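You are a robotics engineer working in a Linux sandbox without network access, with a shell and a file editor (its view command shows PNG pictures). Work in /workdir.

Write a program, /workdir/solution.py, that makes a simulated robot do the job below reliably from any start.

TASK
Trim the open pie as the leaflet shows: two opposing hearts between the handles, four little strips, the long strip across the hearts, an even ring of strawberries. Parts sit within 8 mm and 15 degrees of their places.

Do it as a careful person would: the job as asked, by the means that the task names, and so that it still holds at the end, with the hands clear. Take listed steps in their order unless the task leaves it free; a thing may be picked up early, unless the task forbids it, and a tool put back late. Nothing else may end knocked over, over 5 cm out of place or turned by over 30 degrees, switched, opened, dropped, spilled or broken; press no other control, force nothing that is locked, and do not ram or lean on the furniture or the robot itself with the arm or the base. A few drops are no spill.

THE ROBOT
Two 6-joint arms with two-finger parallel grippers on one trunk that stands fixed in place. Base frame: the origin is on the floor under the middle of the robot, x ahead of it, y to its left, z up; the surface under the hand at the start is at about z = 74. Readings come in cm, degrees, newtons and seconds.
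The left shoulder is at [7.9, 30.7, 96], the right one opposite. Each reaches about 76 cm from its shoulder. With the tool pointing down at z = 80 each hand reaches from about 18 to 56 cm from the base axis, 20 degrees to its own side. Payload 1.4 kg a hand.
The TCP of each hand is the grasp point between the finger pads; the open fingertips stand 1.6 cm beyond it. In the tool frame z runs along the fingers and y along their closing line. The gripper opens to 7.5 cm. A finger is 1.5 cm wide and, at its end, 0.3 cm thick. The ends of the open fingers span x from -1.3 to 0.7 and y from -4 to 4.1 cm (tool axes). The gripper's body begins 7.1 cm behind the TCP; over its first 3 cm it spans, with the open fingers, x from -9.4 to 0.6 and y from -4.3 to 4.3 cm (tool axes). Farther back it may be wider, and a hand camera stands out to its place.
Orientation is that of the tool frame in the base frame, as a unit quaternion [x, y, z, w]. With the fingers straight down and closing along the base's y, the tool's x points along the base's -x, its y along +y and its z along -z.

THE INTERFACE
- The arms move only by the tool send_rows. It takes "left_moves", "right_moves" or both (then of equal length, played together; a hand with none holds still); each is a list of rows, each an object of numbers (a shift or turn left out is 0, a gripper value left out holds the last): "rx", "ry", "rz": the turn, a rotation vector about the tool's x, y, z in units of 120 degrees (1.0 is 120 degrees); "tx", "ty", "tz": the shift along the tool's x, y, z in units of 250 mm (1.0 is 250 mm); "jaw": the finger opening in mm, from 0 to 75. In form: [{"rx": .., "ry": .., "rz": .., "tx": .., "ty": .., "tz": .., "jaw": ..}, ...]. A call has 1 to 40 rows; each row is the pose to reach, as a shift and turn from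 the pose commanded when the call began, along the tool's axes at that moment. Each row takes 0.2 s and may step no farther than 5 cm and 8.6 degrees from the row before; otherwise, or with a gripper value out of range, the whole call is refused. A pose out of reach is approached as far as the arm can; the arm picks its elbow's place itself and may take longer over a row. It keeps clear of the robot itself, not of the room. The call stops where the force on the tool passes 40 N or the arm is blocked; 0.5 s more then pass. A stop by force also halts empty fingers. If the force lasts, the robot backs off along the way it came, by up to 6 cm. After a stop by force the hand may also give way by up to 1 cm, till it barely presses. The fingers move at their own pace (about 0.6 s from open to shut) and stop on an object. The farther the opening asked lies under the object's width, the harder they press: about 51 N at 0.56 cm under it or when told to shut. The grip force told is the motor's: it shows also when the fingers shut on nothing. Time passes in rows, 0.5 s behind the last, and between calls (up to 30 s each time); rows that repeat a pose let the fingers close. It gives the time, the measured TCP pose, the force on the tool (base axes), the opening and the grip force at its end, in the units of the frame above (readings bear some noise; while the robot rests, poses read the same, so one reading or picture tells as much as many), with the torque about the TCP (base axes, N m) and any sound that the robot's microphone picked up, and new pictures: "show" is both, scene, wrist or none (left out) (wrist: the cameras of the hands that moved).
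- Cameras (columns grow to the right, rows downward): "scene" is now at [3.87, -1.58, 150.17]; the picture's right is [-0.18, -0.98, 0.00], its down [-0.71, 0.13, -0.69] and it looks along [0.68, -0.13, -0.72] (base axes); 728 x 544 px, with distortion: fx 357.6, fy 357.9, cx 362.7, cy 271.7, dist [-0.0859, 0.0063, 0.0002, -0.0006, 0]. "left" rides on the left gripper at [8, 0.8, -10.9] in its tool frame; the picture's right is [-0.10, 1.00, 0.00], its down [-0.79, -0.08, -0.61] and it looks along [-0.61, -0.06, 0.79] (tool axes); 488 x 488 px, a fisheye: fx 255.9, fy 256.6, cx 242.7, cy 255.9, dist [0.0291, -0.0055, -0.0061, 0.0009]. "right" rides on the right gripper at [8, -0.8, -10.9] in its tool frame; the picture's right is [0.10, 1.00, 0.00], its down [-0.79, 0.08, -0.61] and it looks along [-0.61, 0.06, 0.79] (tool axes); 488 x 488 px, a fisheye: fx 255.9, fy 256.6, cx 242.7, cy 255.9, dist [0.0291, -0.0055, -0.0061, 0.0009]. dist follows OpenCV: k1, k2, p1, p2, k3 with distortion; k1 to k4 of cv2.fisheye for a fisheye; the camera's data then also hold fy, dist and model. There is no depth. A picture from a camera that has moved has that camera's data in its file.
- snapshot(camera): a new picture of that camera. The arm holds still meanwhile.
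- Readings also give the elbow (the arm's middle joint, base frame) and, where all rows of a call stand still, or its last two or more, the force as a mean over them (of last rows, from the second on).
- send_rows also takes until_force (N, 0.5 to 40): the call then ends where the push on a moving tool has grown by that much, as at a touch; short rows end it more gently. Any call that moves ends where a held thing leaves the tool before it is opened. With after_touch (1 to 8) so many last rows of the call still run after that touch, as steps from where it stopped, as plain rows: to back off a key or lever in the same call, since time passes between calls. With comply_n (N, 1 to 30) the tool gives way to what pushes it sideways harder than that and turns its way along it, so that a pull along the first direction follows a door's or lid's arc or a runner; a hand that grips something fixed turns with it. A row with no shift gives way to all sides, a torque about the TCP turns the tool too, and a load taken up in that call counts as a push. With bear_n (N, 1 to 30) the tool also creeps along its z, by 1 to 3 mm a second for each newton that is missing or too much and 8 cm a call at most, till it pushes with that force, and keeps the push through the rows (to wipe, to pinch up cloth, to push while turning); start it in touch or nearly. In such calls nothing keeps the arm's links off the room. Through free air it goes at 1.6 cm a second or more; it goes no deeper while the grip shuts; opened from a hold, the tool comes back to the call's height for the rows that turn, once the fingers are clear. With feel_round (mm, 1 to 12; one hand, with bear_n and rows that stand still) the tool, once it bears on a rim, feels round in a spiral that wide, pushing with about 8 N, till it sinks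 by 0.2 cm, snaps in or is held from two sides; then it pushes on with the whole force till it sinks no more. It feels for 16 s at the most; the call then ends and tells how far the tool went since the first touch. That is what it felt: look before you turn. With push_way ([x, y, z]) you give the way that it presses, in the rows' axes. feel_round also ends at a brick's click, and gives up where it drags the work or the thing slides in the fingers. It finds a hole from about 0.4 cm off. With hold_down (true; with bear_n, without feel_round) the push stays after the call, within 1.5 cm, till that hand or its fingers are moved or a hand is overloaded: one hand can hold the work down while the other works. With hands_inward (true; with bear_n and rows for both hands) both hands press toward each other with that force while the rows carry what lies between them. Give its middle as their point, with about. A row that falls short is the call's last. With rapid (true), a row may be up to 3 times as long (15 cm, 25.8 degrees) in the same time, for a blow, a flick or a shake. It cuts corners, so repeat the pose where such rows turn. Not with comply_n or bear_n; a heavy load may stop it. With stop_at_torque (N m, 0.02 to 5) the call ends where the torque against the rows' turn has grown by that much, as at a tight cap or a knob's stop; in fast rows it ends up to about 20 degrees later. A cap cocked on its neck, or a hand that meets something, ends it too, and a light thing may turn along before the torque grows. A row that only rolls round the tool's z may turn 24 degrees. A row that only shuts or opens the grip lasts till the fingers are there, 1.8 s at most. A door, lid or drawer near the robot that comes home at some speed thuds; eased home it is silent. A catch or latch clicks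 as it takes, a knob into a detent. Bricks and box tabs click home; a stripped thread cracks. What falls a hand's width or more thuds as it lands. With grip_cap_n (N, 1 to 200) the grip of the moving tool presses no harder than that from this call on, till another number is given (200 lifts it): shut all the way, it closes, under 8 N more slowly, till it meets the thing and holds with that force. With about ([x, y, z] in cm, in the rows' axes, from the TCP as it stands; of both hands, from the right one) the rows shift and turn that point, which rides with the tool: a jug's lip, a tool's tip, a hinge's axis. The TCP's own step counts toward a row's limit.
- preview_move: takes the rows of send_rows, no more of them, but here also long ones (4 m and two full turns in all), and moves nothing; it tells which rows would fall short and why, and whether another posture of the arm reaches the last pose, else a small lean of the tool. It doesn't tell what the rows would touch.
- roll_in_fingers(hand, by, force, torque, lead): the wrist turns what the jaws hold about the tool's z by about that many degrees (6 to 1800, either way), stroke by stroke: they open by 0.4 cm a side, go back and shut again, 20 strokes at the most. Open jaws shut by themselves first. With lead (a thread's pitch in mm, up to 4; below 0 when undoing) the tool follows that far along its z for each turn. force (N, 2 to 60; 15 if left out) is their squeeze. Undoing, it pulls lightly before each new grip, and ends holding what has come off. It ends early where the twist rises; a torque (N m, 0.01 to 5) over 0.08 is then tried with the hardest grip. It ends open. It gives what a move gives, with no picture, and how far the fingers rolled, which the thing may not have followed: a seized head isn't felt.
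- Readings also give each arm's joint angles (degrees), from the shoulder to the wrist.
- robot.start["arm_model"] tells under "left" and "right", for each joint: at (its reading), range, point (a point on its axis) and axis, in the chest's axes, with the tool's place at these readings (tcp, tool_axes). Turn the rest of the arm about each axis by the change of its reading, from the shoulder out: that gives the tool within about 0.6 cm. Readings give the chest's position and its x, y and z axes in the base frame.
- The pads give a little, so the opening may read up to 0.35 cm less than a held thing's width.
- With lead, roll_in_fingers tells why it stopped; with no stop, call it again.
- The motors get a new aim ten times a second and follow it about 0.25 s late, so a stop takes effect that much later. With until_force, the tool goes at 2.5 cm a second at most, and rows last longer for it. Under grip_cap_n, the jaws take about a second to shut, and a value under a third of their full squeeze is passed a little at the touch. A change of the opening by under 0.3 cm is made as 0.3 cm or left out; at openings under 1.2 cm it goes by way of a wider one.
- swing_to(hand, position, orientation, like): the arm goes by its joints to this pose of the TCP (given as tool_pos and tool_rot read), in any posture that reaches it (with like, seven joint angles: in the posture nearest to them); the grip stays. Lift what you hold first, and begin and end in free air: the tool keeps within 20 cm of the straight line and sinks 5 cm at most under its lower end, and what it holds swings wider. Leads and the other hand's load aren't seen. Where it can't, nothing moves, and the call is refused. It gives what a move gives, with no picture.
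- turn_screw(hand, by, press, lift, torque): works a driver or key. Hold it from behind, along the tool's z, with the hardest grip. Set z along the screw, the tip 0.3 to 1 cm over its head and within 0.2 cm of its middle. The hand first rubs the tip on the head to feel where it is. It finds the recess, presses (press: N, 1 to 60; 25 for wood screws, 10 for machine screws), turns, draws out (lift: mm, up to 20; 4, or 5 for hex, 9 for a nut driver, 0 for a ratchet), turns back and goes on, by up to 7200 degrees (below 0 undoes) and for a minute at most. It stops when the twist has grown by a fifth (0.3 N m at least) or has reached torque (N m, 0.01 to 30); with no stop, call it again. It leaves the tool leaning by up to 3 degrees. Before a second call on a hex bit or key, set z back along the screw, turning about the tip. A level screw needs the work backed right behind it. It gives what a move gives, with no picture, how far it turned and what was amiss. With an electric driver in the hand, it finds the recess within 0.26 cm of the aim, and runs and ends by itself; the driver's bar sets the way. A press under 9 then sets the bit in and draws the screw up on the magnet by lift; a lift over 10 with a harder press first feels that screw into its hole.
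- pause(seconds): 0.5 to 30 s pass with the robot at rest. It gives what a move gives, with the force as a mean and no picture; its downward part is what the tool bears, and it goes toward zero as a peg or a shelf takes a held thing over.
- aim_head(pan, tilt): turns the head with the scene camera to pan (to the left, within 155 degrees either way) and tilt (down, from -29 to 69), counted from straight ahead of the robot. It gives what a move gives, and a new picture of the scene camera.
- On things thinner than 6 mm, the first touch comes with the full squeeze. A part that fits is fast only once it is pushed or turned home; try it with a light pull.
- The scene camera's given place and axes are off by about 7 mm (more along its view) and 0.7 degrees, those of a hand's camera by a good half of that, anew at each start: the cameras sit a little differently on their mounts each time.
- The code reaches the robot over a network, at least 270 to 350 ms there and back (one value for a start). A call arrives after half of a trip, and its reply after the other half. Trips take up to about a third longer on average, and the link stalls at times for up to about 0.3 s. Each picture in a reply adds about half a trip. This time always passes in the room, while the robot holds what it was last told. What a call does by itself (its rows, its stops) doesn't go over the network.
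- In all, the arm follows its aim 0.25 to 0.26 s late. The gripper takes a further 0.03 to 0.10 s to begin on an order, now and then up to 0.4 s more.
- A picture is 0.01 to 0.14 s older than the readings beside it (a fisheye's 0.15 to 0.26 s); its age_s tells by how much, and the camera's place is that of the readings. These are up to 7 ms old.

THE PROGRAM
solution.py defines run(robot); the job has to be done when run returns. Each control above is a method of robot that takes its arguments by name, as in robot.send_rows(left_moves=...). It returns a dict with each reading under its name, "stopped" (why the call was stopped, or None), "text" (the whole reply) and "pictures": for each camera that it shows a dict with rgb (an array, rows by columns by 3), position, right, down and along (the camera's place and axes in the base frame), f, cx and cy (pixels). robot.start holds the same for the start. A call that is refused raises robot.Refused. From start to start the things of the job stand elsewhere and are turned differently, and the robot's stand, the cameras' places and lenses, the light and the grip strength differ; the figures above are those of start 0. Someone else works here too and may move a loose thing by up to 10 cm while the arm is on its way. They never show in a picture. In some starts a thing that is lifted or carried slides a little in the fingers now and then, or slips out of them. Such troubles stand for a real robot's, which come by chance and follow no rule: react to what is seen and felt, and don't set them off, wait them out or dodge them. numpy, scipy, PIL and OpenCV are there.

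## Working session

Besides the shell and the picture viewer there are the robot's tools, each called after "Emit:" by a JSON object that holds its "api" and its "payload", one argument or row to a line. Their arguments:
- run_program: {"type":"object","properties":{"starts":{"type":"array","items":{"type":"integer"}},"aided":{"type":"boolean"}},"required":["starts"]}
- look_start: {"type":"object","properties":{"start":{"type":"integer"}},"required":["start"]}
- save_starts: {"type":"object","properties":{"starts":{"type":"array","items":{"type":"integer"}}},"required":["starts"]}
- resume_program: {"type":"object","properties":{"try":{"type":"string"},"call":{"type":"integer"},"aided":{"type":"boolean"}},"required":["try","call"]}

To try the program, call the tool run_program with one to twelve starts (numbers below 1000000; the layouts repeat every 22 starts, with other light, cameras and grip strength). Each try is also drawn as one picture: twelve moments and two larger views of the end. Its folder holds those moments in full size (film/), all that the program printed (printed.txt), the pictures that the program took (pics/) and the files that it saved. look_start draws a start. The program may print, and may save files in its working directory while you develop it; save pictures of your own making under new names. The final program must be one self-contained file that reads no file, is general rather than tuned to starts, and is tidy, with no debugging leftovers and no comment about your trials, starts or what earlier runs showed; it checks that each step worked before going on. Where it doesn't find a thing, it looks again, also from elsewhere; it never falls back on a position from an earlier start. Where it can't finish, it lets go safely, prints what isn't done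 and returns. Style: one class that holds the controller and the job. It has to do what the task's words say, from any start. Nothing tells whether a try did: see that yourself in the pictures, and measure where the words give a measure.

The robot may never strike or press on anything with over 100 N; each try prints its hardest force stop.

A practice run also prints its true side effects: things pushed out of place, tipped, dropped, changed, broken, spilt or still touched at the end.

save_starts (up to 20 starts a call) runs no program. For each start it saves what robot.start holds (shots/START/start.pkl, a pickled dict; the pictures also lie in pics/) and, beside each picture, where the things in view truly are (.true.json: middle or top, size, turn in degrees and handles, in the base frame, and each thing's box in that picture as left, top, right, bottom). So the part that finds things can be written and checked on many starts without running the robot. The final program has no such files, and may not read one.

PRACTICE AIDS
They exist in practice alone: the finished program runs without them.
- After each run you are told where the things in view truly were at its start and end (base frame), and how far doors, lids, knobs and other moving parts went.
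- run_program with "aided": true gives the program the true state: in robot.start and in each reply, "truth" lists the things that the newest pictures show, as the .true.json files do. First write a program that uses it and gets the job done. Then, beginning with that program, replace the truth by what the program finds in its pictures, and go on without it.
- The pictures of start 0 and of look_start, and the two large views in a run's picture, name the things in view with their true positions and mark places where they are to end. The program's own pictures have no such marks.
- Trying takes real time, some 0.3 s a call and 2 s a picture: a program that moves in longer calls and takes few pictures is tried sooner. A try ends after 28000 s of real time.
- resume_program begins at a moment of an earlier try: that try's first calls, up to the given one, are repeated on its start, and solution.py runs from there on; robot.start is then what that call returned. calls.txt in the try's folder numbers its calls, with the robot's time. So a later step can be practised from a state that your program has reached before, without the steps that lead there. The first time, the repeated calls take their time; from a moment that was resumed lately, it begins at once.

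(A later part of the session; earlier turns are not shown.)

```bash
cd /workdir && wc -l src/*.py && cat src/p1_head.py
```

```text
  407 src/p1_head.py
  429 src/p2_see.py
  253 src/p3_move.py
  130 src/p4_plan.py
  358 src/p5_job.py
 1577 total
"""Trim the pie: two hearts, four little strips, the long strip, then a ring of strawberries.

The arms' readings are some degrees off, so one Kalman filter holds the errors of both arms and
of all cameras together with the poses of the things. It is fed with the things' outlines in every
picture. Lengths are in cm, angles in degrees, poses are 4 x 4 matrices in the base frame.
"""
import cv2
import numpy as np
from scipy import ndimage
from scipy.spatial.transform import Rotation

X, Y, Z = 0, 1, 2
HANDS = ("left", "right")
SIDE = {"left": 1, "right": -1}

# Heights in the room.
TABLE, BOARD, FILLING, CRUST, HANDLE, CLUTTER = 74.0, 74.8, 78.3, 79.3, 78.05, 90.0
PASTRY_THICKNESS, BOARD_SIZE = 0.8, np.array([24.0, 18.0])
LYING_TILT, RIGHTING_LEAN = 106.0, 20.0

# The arm. Joints: swivel, shoulder, elbow, wrist pitch, wrist yaw, roll.
ARM_BASE, SHOULDER, UPPER_ARM, FOREARM, WRIST = (6.0, 30.0, 96.02), 2.02, 26.39, 25.2, 7.42
WRIST_TO_TCP, ELBOW_KINK, STRAIGHTEST = np.array([4.39, 0.0, 16.6]), 13.72, 7.0
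JOINT_LOW = np.array([-140.0, -85.0, 1.0, -71.0, -85.0, -115.0])
JOINT_HIGH = np.array([140.0, 115.0, 155.0, 99.0, 85.0, 115.0])
JOINT_COMFORT = np.array([10.0, 10.0, 45.0, 12.0, 20.0, 15.0])
FRICTION_LAG, BACKLASH = np.array([0.27, 0.8, 0.4, 0.27, 0.35, 0.32]), 0.18
STIFFNESS = np.array([1.35, 1.35, 1.35, 0.25, 0.17, 0.12])  # N m per degree
PLATFORM_EDGE, PLATFORM_ROOM = np.array([11.0, 82.0]), 8.0  # the robot's own front edge (x, z)
PARKED = np.array([62.0, 0.0, 88.0, 90.0, 0.0, 0.0])
ROW_KEYS, ROW_UNITS = ("tx", "ty", "tz", "rx", "ry", "rz"), np.array([25.0] * 3 + [120.0] * 3)
HEAD_AIMS = ((-10.0, 55.0), (-35.0, 50.0), (15.0, 55.0))
PULL_FORCE, HOVER, HOOK_GAP, RELAY_COST = 10.5, 5.0, 1.0, 3.0
FAR = 69.5  # from this far out a standing berry is drawn nearer before it is taken
GAP, WIDER = 0.68, 0.61  # how much wider than a thing the fingers open, and more where there is room

# An arm's part of the filter's state, and how far each entry may be off at first.
OFFSET, LOCAL, STAND, MOUNT, SLACK = slice(0, 6), slice(6, 12), slice(12, 18), slice(18, 24), 24
LOCAL_SPREAD = np.array([0.1, 0.12, 0.12, 0.2, 0.25, 0.15])
ARM_SPREAD = np.r_[[2.2] * 6, LOCAL_SPREAD, 1, 1, 1, 0.7, 1, 0.3, [0.35] * 3, [0.45] * 3, 0.08]
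HEAD_SPREAD = np.array([0.7, 0.7, 1.2, 0.7, 0.7, 0.7])
SEATED, SLID = (0.15, 0.06, 0.12, 1.0, 2.0, 1.5), (0.6, 0.1, 0.6, 4.0, 15.0, 4.0)

# The map of the table.
CELL, MAP_CORNER, MAP_SHAPE = 0.25, np.array([0.0, -105.0]), (440, 720)
MARGINS = (0.25, 0.75, 1.5)


def shift(by):
    by = np.asarray(by, float)
    pose = np.tile(np.eye(4), by.shape[:-1] + (1, 1))
    pose[..., :3, 3] = by
    return pose


def turn(axis, angle):
    angle = np.radians(angle)
    pose = np.tile(np.eye(4), np.shape(angle) + (1, 1))
    a, b = (axis + 1) % 3, (axis + 2) % 3
    pose[..., a, a] = pose[..., b, b] = np.cos(angle)
    pose[..., b, a], pose[..., a, b] = np.sin(angle), -np.sin(angle)
    return pose


def rigid(six):
    """The pose for a shift and a rotation vector."""
    six = np.asarray(six, float)
    pose = shift(six[..., :3])
    pose[..., :3, :3] = Rotation.from_rotvec(six[..., 3:], degrees=True).as_matrix()
    return pose


def unrigid(pose):
    vector = Rotation.from_matrix(pose[..., :3, :3]).as_rotvec(degrees=True)
    return np.concatenate([pose[..., :3, 3], vector], -1)


def inverse(pose):
    return np.linalg.inv(pose)


def apply(pose, points):
    return points @ np.swapaxes(pose[..., :3, :3], -1, -2) + pose[..., None, :3, 3]


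def length(vectors):
    return np.linalg.norm(vectors, axis=-1)


def unit(vectors):
    return vectors / (length(vectors)[..., None] + 1e-12)


def bearing(vectors):
    return np.degrees(np.arctan2(vectors[..., Y], vectors[..., X]))


def wrap(angle, period=360.0):
    return (angle + period / 2) % period - period / 2


def combinations(*values):
    return [grid.ravel() for grid in np.meshgrid(*values, indexing="ij")]


def disc(radius):
    return cv2.getStructuringElement(cv2.MORPH_ELLIPSE, (2 * int(round(radius)) + 1,) * 2)


def fill_hull(image, pixels, value, rim=0):
    hull = cv2.convexHull(np.clip(np.round(pixels), -9999, 9999).astype(np.int32))
    cv2.fillConvexPoly(image, hull, value)
    if rim:
        cv2.polylines(image, [hull], True, value, 2 * rim)


def cells(points):
    """The map's (row, column) for points of the room."""
    index = np.round((np.asarray(points)[..., :2] - MAP_CORNER) / CELL).astype(int)
    return np.clip(index[..., 0], 0, MAP_SHAPE[0] - 1), np.clip(index[..., 1], 0, MAP_SHAPE[1] - 1)


def draw(image, points, value):
    fill_hull(image, (points[:, 1::-1] - MAP_CORNER[::-1]) / CELL, value)


def hand_turn(heading, tilt, roll=0.0):
    """Fingers down, then tipped forward along a heading, then rolled."""
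    return turn(Z, heading) @ turn(Y, 180.0 - np.asarray(tilt)) @ turn(Z, roll)


def arm_base(hand):
    return np.array(ARM_BASE) * [1, SIDE[hand], 1]


def forward(q):
    """The tool's pose relative to the arm's base."""
    pose = turn(Z, q[..., 0]) @ shift([SHOULDER, 0, 0])
    for joint, link in ((1, UPPER_ARM), (2, FOREARM), (3, WRIST)):
        pose = pose @ turn(Y, q[..., joint]) @ shift([0, 0, link])
    return pose @ turn(X, q[..., 4]) @ turn(Z, q[..., 5]) @ shift(WRIST_TO_TCP)


def backward(pose):
    """The joints for a pose relative to the arm's base; beyond its reach the arm is at its straightest."""
    wrist = pose[..., :3, 3] - pose[..., :3, :3] @ WRIST_TO_TCP
    swivel = bearing(wrist)
    rest = turn(Z, -swivel) @ pose
    pitch = np.arctan2(rest[..., 0, 2], rest[..., 2, 2]) % (2 * np.pi)
    yaw = -np.arcsin(np.clip(rest[..., 1, 2], -1, 1))
    roll = np.arctan2(rest[..., 1, 0], rest[..., 1, 1])
    out = length(wrist[..., :2]) - SHOULDER - WRIST * np.sin(pitch)
    up = wrist[..., Z] - WRIST * np.cos(pitch)
    cosine = (out ** 2 + up ** 2 - UPPER_ARM ** 2 - FOREARM ** 2) / (2 * UPPER_ARM * FOREARM)
    elbow = np.maximum(np.arccos(np.clip(cosine, -1, 1)), np.radians(STRAIGHTEST))
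    lift = np.arctan2(out, up) - np.arctan2(FOREARM * np.sin(elbow), UPPER_ARM + FOREARM * np.cos(elbow))
    return np.degrees(np.stack([np.radians(swivel), lift, elbow, pitch - lift - elbow, yaw, roll], -1))


def prism(outline, low, high):
    return np.vstack([np.c_[outline, np.full(len(outline), z)] for z in (low, high)])


def slab(long, wide):
    return prism(np.array([[1, 1], [-1, 1], [-1, -1], [1, -1]]) * [long / 2, wide / 2], -0.4, 0.4)


def circle(radius, count=24):
    angle = np.arange(count) * 2 * np.pi / count
    return np.c_[radius * np.cos(angle), radius * np.sin(angle)]


def revolved(profile, count=24):
    return np.vstack([np.c_[circle(radius, count), np.full(count, z)] for z, radius in profile])


def heart_shape():
    angle = np.radians(np.linspace(-47, 90, 10))
    lobe = np.c_[1.2 + 1.3 * np.cos(angle), 0.8 + 1.3 * np.sin(angle)]
    return prism(np.vstack([lobe, lobe * [-1, 1], [[0, -2.1]]]), -0.4, 0.4)


def loft(sections, gap):
    """Points on the sides of a body given by its sections (z, x from, x to, y from, y to)."""
    sections, points = np.array(sections, float), []
    for z in np.linspace(sections[0, 0], sections[-1, 0], int(np.ptp(sections[:, 0]) / gap) + 2):
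        x0, x1, y0, y1 = (np.interp(z, sections[:, 0], sections[:, k]) for k in range(1, 5))
        xs, ys = (np.linspace(a, b, int((b - a) / gap) + 2) for a, b in ((x0, x1), (y0, y1)))
        points += [(x, y, z) for x in xs for y in ys if x in (x0, x1) or y in (y0, y1)]
    return np.array(points)


# Shapes about their middles (the pie: about its foot, handles along x).
SHAPES = {
    "heart": heart_shape(),
    "little strip": slab(3.6, 1.4),
    "long strip": slab(11.6, 1.1),
    "berry": revolved([(-1.7, 1.03), (-1.3, 1.28), (-0.6, 1.36), (0.65, 1.07), (1.3, 0.68), (1.7, 0.28)]),
    "pie": revolved([(0.0, 11.0), (4.2, 13.15), (4.9, 13.0), (5.3, 12.3)], 36),
}
HALF_HANDLE = np.array([[12.5, 3.55], [14.9, 2.95], [15.5, 2.6], [15.8, 1.9]])
HANDLE_SHAPE = prism(np.vstack([HALF_HANDLE, HALF_HANDLE * [1, -1]]), HANDLE - TABLE - 0.45, HANDLE - TABLE)
HANDLE_SHAPES = (HANDLE_SHAPE, HANDLE_SHAPE * [-1, 1, 1])
CRUST_RINGS = np.array([np.c_[circle(radius + crimp * np.sin(np.arange(96) * np.pi / 2), 96), np.full(96, z)]
                        for radius, crimp, z in ((11.04, 0.135, 4.2), (11.03, 0.07, 4.7), (11.63, 0.0, 5.3))])

# The hand in the tool frame; a finger's y counts outward from its pad.
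FINGER_END = loft([(-1.4, -3.4, 0.7, 0, 1.08), (1.6, -0.4, 0.7, 0, 0.3)], 0.7)
FINGER_ROOT = loft([(-5.6, -10.5, 0.7, 0, 2.7), (-3.8, -6.0, 0.7, 0, 2.1), (-1.4, -3.4, 0.7, 0, 1.3)], 1.8)
PALM = loft([(-9.5, -10.5, 0.7, -4.6, 4.6), (-5.6, -10.5, 0.7, -4.6, 4.6)], 2.4)
MOTOR = loft([(-15.0, -7.5, -1.4, -3.1, 3.1), (-9.5, -7.5, -1.4, -3.1, 3.1)], 4.0)
CAMERA_BOX = np.array([(x, y, z) for y in (-1.2, 0.0, 1.2)
                       for x, z in ((9.2, -10.3), (10.7, -12.2), (7.3, -11.8), (8.8, -13.7))])
HAND_CORNERS = np.array([[10.0, 0.0, -12.0], [-10.5, 4.6, -7.5], [-10.5, -4.6, -7.5]])

# The leaflet: what goes where on the pie (along the handles, across them, turn), in its order.
DESIGN = (
    [("heart", -2.9, 0.0, 0.0), ("heart", 2.9, 0.0, 180.0)]
    + [("little strip", 2.75 * u, 4.87 * v, -29.0 * u * v) for u in (-1, 1) for v in (-1, 1)]
    + [("long strip", 0.0, 0.0, 0.0)]
    + [("berry", u, v, 0.0) for u, v in circle(9.0, 10)]
)
RING = [index for index, (kind, *_) in enumerate(DESIGN) if kind == "berry"]
SYMMETRY = {"heart": 360.0, "little strip": 180.0, "long strip": 180.0, "berry": 15.0, "pie": 180.0}

# Where pastry can be pinched: x, y, the hand's heading, the width between the pads, and a cost.
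PINCHES = {
    "heart": [(-0.64 * side, 0.2, 43.0 * side + about, 4.23, 0.0) for side in (1, -1) for about in (0, 180)]
    + [(0.0, 0.8, heading, 5.0, 0.5) for heading in (90, 270)],
    "little strip": [(0.0, 0.0, 0.0, 1.4, 0.7), (0.0, 0.0, 90.0, 3.6, 0.0)],
    "long strip": [(0.0, 0.0, 0.0, 1.1, 0.0)],
}
# Where a berry can be pinched: height on its axis, how far along the fingers, the width, and a cost.
BERRY_PINCHES = ((-0.6, 1.0, 2.79, 0.0), (-0.2, 1.15, 2.7, 0.6), (0.2, 1.4, 2.5, 1.5))


class Record:
    def __init__(self, **fields):
        self.__dict__.update(fields)


class Trouble(Exception):
    """A step could not be done."""


def fingers(shape, jaw):
    return [(shape + [0, jaw / 2, 0]) * [1, side, 1] for side in (1, -1)]


def hand_points(jaw):
    """Points on the fingers' ends, and on the rest of the hand."""
    return np.vstack(fingers(FINGER_END, jaw)), np.vstack([*fingers(FINGER_ROOT, jaw), PALM, MOTOR, CAMERA_BOX])


def clearance(points, heights):
    return np.min(points[..., Z] - heights[cells(points)], -1)


def raised(pose, by):
    return shift([0.0, 0.0, by]) @ pose


def backed(tool, by):
    """A tool pose drawn back: straight up, but along the fingers too where one of them is above the other."""
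    slant = 8.0 * np.maximum(abs(tool[..., Z, Y, None]) - 0.1, 0.0)
    return shift(by * unit([0.0, 0.0, 1.0] - slant * tool[..., :3, Z])) @ tool


def alike(kind, poses):
    """All the poses in which a thing is as good as in the given ones, along a new axis."""
    lying = kind == "berry" and poses[..., Z, Z].max() < 0.8
    return poses[..., None, :, :] @ turn(Z, np.arange(0, 360, 360 if lying else SYMMETRY[kind]))


def resting_pose(kind, spot, floor, yaw, lean=0.0):
    """The pose of a thing that touches the floor under a spot, leaning over toward its yaw."""
    height = -apply(turn(Y, lean), SHAPES[kind])[:, Z].min()
    return shift([spot[X], spot[Y], floor + height]) @ turn(Z, yaw) @ turn(Y, lean)


def holds_for(kind, lying):
    """The ways to hold a thing: the tool's pose in the thing's frame, the open and shut jaw, and a cost."""
    ways = []
    for tilt in np.arange(-38, 72, 4):
        for x, y, heading, width, cost in PINCHES.get(kind, ()):
            tool = shift([x, y, 0.0]) @ hand_turn(heading, tilt) @ shift([-0.2, 0.0, -1.3])
            ways.append((raised(tool, -0.17 - apply(tool, FINGER_END * [1, 0, 1])[:, Z].min()), width, cost))
        for height, depth, width, cost in BERRY_PINCHES[:(2 if lying else 3) * (kind == "berry")]:
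            rolls = (0, -22, 22) if tilt > 52 else (0,)
            turns = [(turn(Y, -LYING_TILT * lying) @ hand_turn(heading, tilt, roll), abs(roll) / 20)
                     for roll in rolls for heading in (0, 180)[:1 + lying]]
            ways += [(shift([0.0, 0.0, height]) @ pose @ shift([-0.15, 0.0, -depth]), width, cost + more)
                     for pose, more in turns]
    return [Record(tool=tool, width=width, jaw=width + GAP, cost=cost) for tool, width, cost in ways]


def rough_holds(lying):
    """Holds on a berry from any side, also with the hand rolled over to reach far. It may turn in these."""
    level, holds = turn(Y, LYING_TILT * lying), []
    shape, belly = apply(level, SHAPES["berry"]), apply(level, np.array([[0.0, 0.0, -0.3]]))[0]
    slants = [(tilt + abs(roll) / 3, roll) for roll in np.r_[-45:-15:5, 20:50:5] for tilt in (42, 44, 46, 48)]
    for heading in np.arange(0, 360 if lying else 1, 15):
        for tilt, roll in slants + [(tilt, 0) for tilt in range(-20, 60, 12)]:
            tool = shift(belly) @ hand_turn(heading, tilt, roll) @ shift([-0.15, 0.0, -1.25])
            across = apply(inverse(tool), shape)[:, Y]
            tool, width = tool @ shift([0.0, (across.min() + across.max()) / 2, 0.0]), np.ptp(across)
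            jaw = width + GAP + 0.3 * (roll == 0)
            lift = max(shape[:, Z].min() + 0.03 - apply(tool, hand_points(jaw)[0])[:, Z].min(), 0.0)
            upward = tool[Z, :3] * [1, 0, 1]
            holds.append(Record(tool=inverse(level) @ tool @ shift(lift * upward / (upward @ upward)),
                                width=width, jaw=jaw, cost=3.0 * lift + (roll / 25) ** 2 + 2 * (width - 2.7)))
    return holds


def project(lens, points):
    """Pixels for points in the camera's frame."""
    k = lens["dist"]
    if lens["model"] == "fisheye":
        radius = length(points[:, :2]) + 1e-9
        angle = np.minimum(np.arctan2(radius, points[:, Z]), 1.6)
        flat = points[:, :2] * (angle * np.polyval([*k[3::-1], 1], angle ** 2) / radius)[:, None]
    else:
        x, y = np.clip(points[:, :2] / np.maximum(points[:, 2:], 1e-3), -1.6, 1.6).T
        square = x * x + y * y
        gain = np.polyval([k[4], k[1], k[0], 1], square)
        flat = np.c_[x * gain + 2 * k[2] * x * y + k[3] * (square + 2 * x * x),
                     y * gain + 2 * k[3] * x * y + k[2] * (square + 2 * y * y)]
    return flat * [lens["f"], lens["fy"]] + [lens["cx"], lens["cy"]]


def rays(lens, pixels):
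    """Unit rays in the camera's frame for pixels."""
    k = np.asarray(lens["dist"], float)
    flat = (np.asarray(pixels, float) - [lens["cx"], lens["cy"]]) / [lens["f"], lens["fy"]]
    if lens["model"] != "fisheye":
        return unit(np.c_[cv2.undistortPoints(flat[:, None], np.eye(3), k)[:, 0], np.ones(len(flat))])
    angle = radius = length(flat)
    for _ in range(5):
        angle = radius / np.polyval([*k[3::-1], 1], np.minimum(angle, 1.6) ** 2)
    return np.c_[unit(flat) * np.sin(angle)[:, None], np.cos(angle)]


def sample(image, pixels, outside=0.0):
    pixels = pixels.astype(np.float32).reshape(len(pixels), -1, 2)
    return cv2.remap(image, pixels[..., 0], pixels[..., 1], cv2.INTER_LINEAR, borderValue=outside)


def outline(shape, eye, count):
    """Points along a convex shape's outline as seen from eye, and the outward normals there."""
    sight = shape - eye
    along = unit(sight.mean(0))
    across = unit(np.cross(along, [0.31, 0.83, 0.47]))
    flat = np.c_[sight @ across, sight @ np.cross(along, across)] / np.maximum(sight @ along, 1e-3)[:, None]
    ring = cv2.convexHull(flat.astype(np.float32), returnPoints=False).ravel()
    ring = np.r_[ring, ring[0]]
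    run = np.r_[0, np.cumsum(length(np.diff(flat[ring], axis=0)))]
    at = (np.arange(count) + 0.5) * run[-1] / count
    points = np.stack([np.interp(at, run, shape[ring, k]) for k in range(3)], -1)
    edge = np.searchsorted(run, at)
    normals = unit(np.cross(shape[ring[edge]] - shape[ring[edge - 1]], points - eye))
    return points, normals * np.sign(np.sum(normals * (points - shape.mean(0)), 1))[:, None]


def filling_outline(eye):
    """Where the filling ends in a picture: at the crust's foot, or behind its shoulder or its crest."""
    normals = unit(np.cross(np.cross(CRUST_RINGS, [0, 0, 1.0]), CRUST_RINGS - eye))
    normals *= np.sign(np.sum(normals[..., :2] * CRUST_RINGS[..., :2], -1))[..., None]
    at = np.digitize(-normals[1, :, Z], [0.0, 0.7]), np.arange(CRUST_RINGS.shape[1])
    return CRUST_RINGS[at], normals[at]


def handles_outline(eye):
    """The handles' outlines as far as they show beside the crust."""
    points, normals = np.concatenate([outline(handle, eye, 48) for handle in HANDLE_SHAPES], 1)
    at_crust = points + (eye - points) * ((5.0 - points[:, Z]) / (eye[Z] - points[:, Z]))[:, None]
    shown = (length(points[:, :2]) > 14.2) & (length(at_crust[:, :2]) > 13.4)
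    return points[shown], normals[shown]


def find_board(field):
    """The corners of the board whose rim shows best in a field that is laid over the map."""
    slopes = np.array(np.gradient(cv2.GaussianBlur(field, (0, 0), 1.0)))
    slopes /= np.maximum(np.hypot(*slopes), 0.25)

    def match(yaw):
        board, corners = np.zeros((131, 131), np.float32), cv2.boxPoints(((65, 65), tuple(BOARD_SIZE / CELL), yaw))
        fill_hull(board, corners, 1)
        score = sum(cv2.filter2D(slope, -1, rim) for slope, rim in zip(slopes, np.gradient(board)))
        return score.max(), corners - 65 + np.unravel_index(np.argmax(score), score.shape)[::-1]

    return max(map(match, np.arange(0.0, 180.0, 3.0)), key=lambda found: found[0])[1]


def find_edges(fields, pixels, normals, reach):
    """How far along each normal a field steps down, and whether one does. The first field that does counts."""
    steps = np.arange(-np.ceil(reach) - 3, np.ceil(reach) + 3.1, 0.5)
    lines, steps = pixels[:, None] + steps[:, None] * normals[:, None], steps[1:-1]
    offsets, found = np.zeros(len(pixels)), np.zeros(len(pixels), bool)
    for field in fields:
        drop = -8 * ndimage.gaussian_filter1d(sample(field, lines), 2.0, axis=1, order=1, mode="nearest")
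        before, here, after = drop[:, :-2], drop[:, 1:-1], drop[:, 2:]
        peak = (here >= before) & (here > after) & (here > 0.35) & (abs(steps) <= reach)
        best = np.argmax(peak * np.minimum(here, 1.0) * np.exp(-(steps / reach) ** 2), 1)
        at = np.arange(len(best)), best
        fine = 0.25 * (before[at] - after[at]) / np.minimum(before[at] - 2 * here[at] + after[at], -1e-6)
        offsets, found = np.where(found, offsets, steps[best] + np.clip(fine, -0.3, 0.3)), found | peak[at]
    return offsets, found
```

```bash
cd /workdir && cat src/p3_move.py
```

```text
    # ---- Moving ----

    def call(self, control, **arguments):
        """Use one of the robot's controls, and keep its readings."""
        before = {hand: self.joints(hand)[0] for hand in HANDS}
        self.reading = getattr(self.robot, control)(**arguments)
        for hand, arm in self.arms.items():
            arm.lean = np.clip(arm.lean + (self.joints(hand)[0] - before[hand]) / BACKLASH, -1, 1)

    def swing(self, hand, q):
        """Go by the robot's own means. After that it is known which pose the next rows count from."""
        pose = shift(arm_base(hand)) @ forward(q)
        self.call("swing_to", hand=hand, position=pose[:3, 3].tolist(),
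                  orientation=Rotation.from_matrix(pose[:3, :3]).as_quat().tolist())
        self.arms[hand].command, self.arms[hand].in_step = q, not self.reading["stopped"]

    def with_lead(self, hand, path, push):
        """What to ask of the joints so that they follow a path in spite of their friction and of a push
        that the tool is to exert. Also gives the way in which each joint moves last, if it clearly does."""
        arm, steps = self.arms[hand], np.diff(path, axis=0)
        ways = np.sign(steps) * (abs(steps) > 0.002) * (np.ptp(path, axis=0) > 0.08)
        ways[0] = ways[1]
        levers = (forward(path[-1] + np.eye(6))[:, :3, 3] - forward(path[-1])[:3, 3]) * np.degrees(0.01)
        middle = arm.sag + levers @ push / STIFFNESS
        lead, last, asked = arm.command - path[0], np.zeros(6), []
        for q, way in zip(path[1:], ways):
            last = np.where(way == 0, last, way)
            wanted = np.where(last == 0, np.clip(lead, middle - arm.lag, middle + arm.lag), middle + last * arm.lag)
            lead = lead + np.clip(wanted - lead, -0.75, 0.75)
            asked.append(q + lead)
        return np.array(asked), last * (last * (path[-1] - path[len(path) // 2]) > 0.1)

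    def send(self, paths, jaw=None, look=False, pace=1.0, pushes=None):
        """Lead the arms along paths of joint readings, easing in and out."""
        paths = {hand: np.vstack([self.joints(hand), path]) for hand, path in paths.items()}
        steps = np.array([unrigid(inverse(forward(path[:-1])) @ forward(path[1:])) for path in paths.values()])
        turns = np.array([abs(np.diff(path, axis=0)).max(1) for path in paths.values()])
        effort = np.max([length(steps[..., :3]) / 2.8, length(steps[..., 3:]) / 5.8, turns / 8.0], (0, 1)) / pace
        run = np.r_[0, np.cumsum(effort + 1e-6)]
        legs = int(run[-1] / 20) + 1
        count = int(run[-1] / legs) + 3
        speed = np.r_[0, 0, np.minimum(np.minimum(np.arange(count), np.arange(count)[::-1]) + 1, 3), 0]
        for leg in range(legs):
            pictured = look and leg == legs - 1
            at = (leg + np.cumsum(np.r_[speed, [0] * pictured]) / speed.sum()) * run[-1] / legs
            moves, asked, ways = {}, {}, {}
            for hand, path in paths.items():
                part = np.transpose([np.interp(at, run, joint) for joint in path.T])
                asked[hand], ways[hand] = self.with_lead(hand, part, pushes[hand] if pushes else np.zeros(3))
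                rows = unrigid(inverse(forward(self.arms[hand].command)) @ forward(asked[hand])) / ROW_UNITS
                grip = {} if jaw is None else {"jaw": 10.0 * jaw}
                moves[hand + "_moves"] = [dict(zip(ROW_KEYS, row.tolist()), **grip) for row in rows]
            self.call("send_rows", **moves, show="wrist" if pictured else "none")
            for hand in paths:
                self.note_arrival(hand, asked[hand][-1], ways[hand] * (pushes is None))
            if self.mishap():
                raise Trouble(self.mishap())
        for hand in paths if look else ():
            self.study(self.make_view(hand, self.reading["pictures"][hand]))

    def mishap(self):
        return self.reading["stopped"] or "out of reach" in self.reading["text"] and "a pose was out of reach"

    def note_arrival(self, hand, asked, way):
        """Keep track of the commanded pose, and learn how far the joints trail it."""
        arm, q = self.arms[hand], self.joints(hand)
        arm.command, arm.parked = asked, False
        if self.mishap():
            arm.command, arm.in_step = q + arm.sag, False
        elif q[2] > 20:
            error = np.clip(asked - q - arm.sag - way * arm.lag, -0.4, 0.4) * (way != 0)
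            arm.sag += 0.2 * error
            arm.lag = np.clip(arm.lag + 0.1 * error * way, 0.5 * FRICTION_LAG, 2.5 * FRICTION_LAG)

    def set_jaw(self, hand, opening, cap=200.0, rows=2):
        moves = {hand + "_moves": [{"jaw": 10.0 * min(opening, 7.5)}] * rows}
        self.call("send_rows", **moves, grip_cap_n=cap, show="none")
        self.note_arrival(hand, self.arms[hand].command, np.zeros(6))

    def grip_force(self, hand):
        return self.reading[hand + "_grip_force"]

    def pinch_berry(self, hand, hold):
        """Take hold of a berry without denting it, then fix the opening so that the grip can't tighten.

        The fingers shut in steps of 0.3 cm, so the opening that they start from decides how hard they end.
        """
        for less in (0.0, 0.14, 0.07):
            if less:
                self.set_jaw(hand, hold.jaw + 0.3 - less)
            self.set_jaw(hand, 0.0, cap=2.0)
            if self.grip_force(hand) > 5.5:
                self.call("pause", seconds=0.5)
            if self.jaw(hand) < 0.5 * hold.width:
                break
            if self.grip_force(hand) > 1.9:
                self.set_jaw(hand, self.jaw(hand), rows=1)
                return True
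        return False

    def pinch_pastry(self, hand, hold):
        """Even under a force cap the fingers can crush pastry, so they make one short step from just beside it."""
        for less in (0.0, 0.07, 0.14):
            aim = hold.width - min(0.3, 0.105 * hold.width) - less
            if less:
                self.set_jaw(hand, hold.jaw + 0.2)
            self.set_jaw(hand, aim + 0.44)
            self.set_jaw(hand, np.clip(aim, self.jaw(hand) - 0.5, self.jaw(hand) - 0.38), rows=1)
            self.call("pause", seconds=0.7)
            if self.grip_force(hand) > 0.8:
                return True
        return False

    def line(self, hand, pose):
        """The joints' path for a straight move to a pose."""
        start, parts = self.tool_pose(hand), np.linspace(0, 1, 9)[1:, None]
        path = self.joints_for(hand, start @ rigid(parts * unrigid(inverse(start) @ pose)))
        swivel = path[-1, 0] - self.joints(hand)[0]
        path[:, 0] += parts[:, 0] * BACKLASH * (np.sign(swivel) - self.arms[hand].lean) * (abs(swivel) > 0.08)
        return np.clip(path, JOINT_LOW - 2, JOINT_HIGH + 2)

    def reach(self, hand, pose, **options):
        self.send({hand: self.line(hand, pose)}, pace=0.5, **options)

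    def settle(self, hand, pose):
        """Go straight to a pose, and make up for what the joints fall short by."""
        for within in (0.18, 0.2, 0.25, 0.3):
            self.reach(hand, pose)
            miss = self.tool_pose(hand)[:3, 3] - pose[:3, 3]
            if length(miss) < within:
                break
        if length(miss / [0.6, 0.6, 1.0]) > 1:
            raise Trouble("the hand fell short of its aim")

    def come_down(self, hand, target, above):
        """Stop just short of a pose until the hand's camera confirms the aim, then go down to it."""
        for _ in range(3):
            self.reach(hand, backed(target(), above), look=True)
            if length(self.tool_pose(hand)[:2, 3] - backed(target(), above)[:2, 3]) < 0.4:
                break
        self.settle(hand, target())

    def hover(self, hand, pose, **options):
        self.travel(hand, self.joints_for(hand, backed(pose, HOVER)), look=True, **options)

    def rise(self, hand, **options):
        self.reach(hand, backed(self.tool_pose(hand), HOVER), **options)

    def travel(self, hand, q, **options):
        """Go to other joint readings, in an arc that is high enough to clear what lies between."""
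        arm = self.arms[hand]
        if not arm.in_step:
            self.swing(hand, self.joints(hand))
        points = np.vstack(hand_points(max(self.jaw(hand), options.get("jaw", 0.0))))
        if arm.held:
            points = np.vstack([points, apply(arm.held.seat, SHAPES[arm.held.thing.kind])])
        heights, parts = self.heights()[-1], np.linspace(0, 1, 25)[1:, None]
        straight = self.joints(hand) + parts * (np.clip(q, JOINT_LOW, JOINT_HIGH) - self.joints(hand))
        arc = np.minimum(1.5 * np.sin(np.pi * parts), 1) * [0, -1, 0, 0, 0, 0]

        def risk(lift):
            room = clearance(apply(self.tool_pose(hand, straight + lift * arc), points), heights)
            return np.sum(np.maximum(2.0 - room, 0) ** 2) + 0.3 * lift

        self.send({hand: straight + min((0, 2, 4, 7, 10, 14, 19, 25), key=risk) * arc}, **options)

    def park(self, hands=HANDS):
        for hand in hands:
            arm, q = self.arms[hand], PARKED * [SIDE[hand], 1, 1, 1, 1, 1]
            if self.looks == 0:
                self.swing(hand, q)
            elif not arm.parked:
                self.travel(hand, q)
            arm.parked = True

    def make_way_for(self, hand):
        self.park(other for other in HANDS if other != hand)

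    # ---- Looking about ----

    def survey(self, pan, tilt):
        self.park()
        self.call("aim_head", pan=pan, tilt=tilt)
        self.spread[self.head, self.head] += (0.15 * HEAD_SPREAD) ** 2
        view = self.make_view("scene", self.reading["pictures"]["scene"])
        self.study(view)
        return view

    def look_at(self, hand, spot, twist=0.0):
        """Take a close picture of a spot from a safe height."""
        aside, tilt, distance = combinations([0, -20, 20, -45, 45], np.arange(-20, 55, 7), [10, 13, 16, 20, 25, 32, 40])
        heading = bearing(spot - arm_base(hand)) + twist + aside
        tools = shift(spot) @ hand_turn(heading, tilt) @ shift(np.c_[0 * tilt - 1.5, 0 * tilt, -distance])
        costs = self.awkwardness(hand, tools) + distance / 8 + abs(aside) / 40
        costs[clearance(apply(tools, np.vstack(hand_points(4.0))), np.maximum(self.heights()[-1], CRUST)) < 4] = np.inf
        if np.isfinite(costs.min()):
            self.make_way_for(hand)
            self.travel(hand, self.joints_for(hand, tools[np.argmin(costs)]), jaw=5.0, look=True)

    @staticmethod
    def reaches(spots):
        """How far out each arm has to reach for these spots."""
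        return [length((spots - arm_base(hand))[..., :2]) for hand in HANDS]

    def nearer_hand(self, spot):
        return HANDS[np.argmin(self.reaches(spot))]

    def look_closely(self, things, twists=(0.0, 40.0)):
        for thing in [thing for thing in things if thing.origin is not None][:3]:
            for twist in twists:
                self.look_at(self.nearer_hand(self.position(thing)), self.position(thing), twist)

    def missing(self):
        return [thing for thing in (self.pie, *self.parts) if thing.lost]

    def search(self):
        """Seek the lost things: where they were last, then from the head, then all over the table."""
        self.look_closely(self.missing(), twists=[0.0])
        for aim in HEAD_AIMS:
            if self.missing():
                self.survey(*aim)
        self.look_closely(self.missing(), twists=[45.0, -45.0])
        for y, x in zip(*combinations(np.arange(-70.0, 45.0, 22.0), [40.0, 62.0])):
            spot = np.array([x, y, BOARD])
            if self.missing() and self.table[cells(spot)]:
                self.look_at(self.nearer_hand(spot), spot)
        for thing in self.missing():
            thing.sought = True

    def keep_track(self):
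        """Whatever has gone missing may now be in the way, so it is sought at once."""
        if not all(thing.sought for thing in self.missing()):
            self.search()

    def get_bearings(self):
        """Map the table, and let each hand's camera see the things from several sides to learn its errors."""
        self.park()
        self.call("aim_head", pan=HEAD_AIMS[0][0], tilt=HEAD_AIMS[0][1])
        view = self.make_view("scene", self.reading["pictures"]["scene"])
        self.map_table(view)
        self.study(view)
        if self.pie.lost:
            self.search()
        if self.pie.lost:
            raise Trouble("the pie was not found")
        for hand in HANDS:
            spots = [self.position(self.pie) + [0, 0, FILLING - TABLE]]
            others = [self.position(part) for part in self.resting() if self.nearer_hand(self.position(part)) == hand]
            for twist in (0.0, 45.0, -45.0, 0.0, 30.0):
                self.look_at(hand, spots[-1], twist)
                spots.append(max(others + spots[:1], key=lambda spot: length(spot - np.array(spots)).min()))
        self.map_table(self.survey(*HEAD_AIMS[0]))
```

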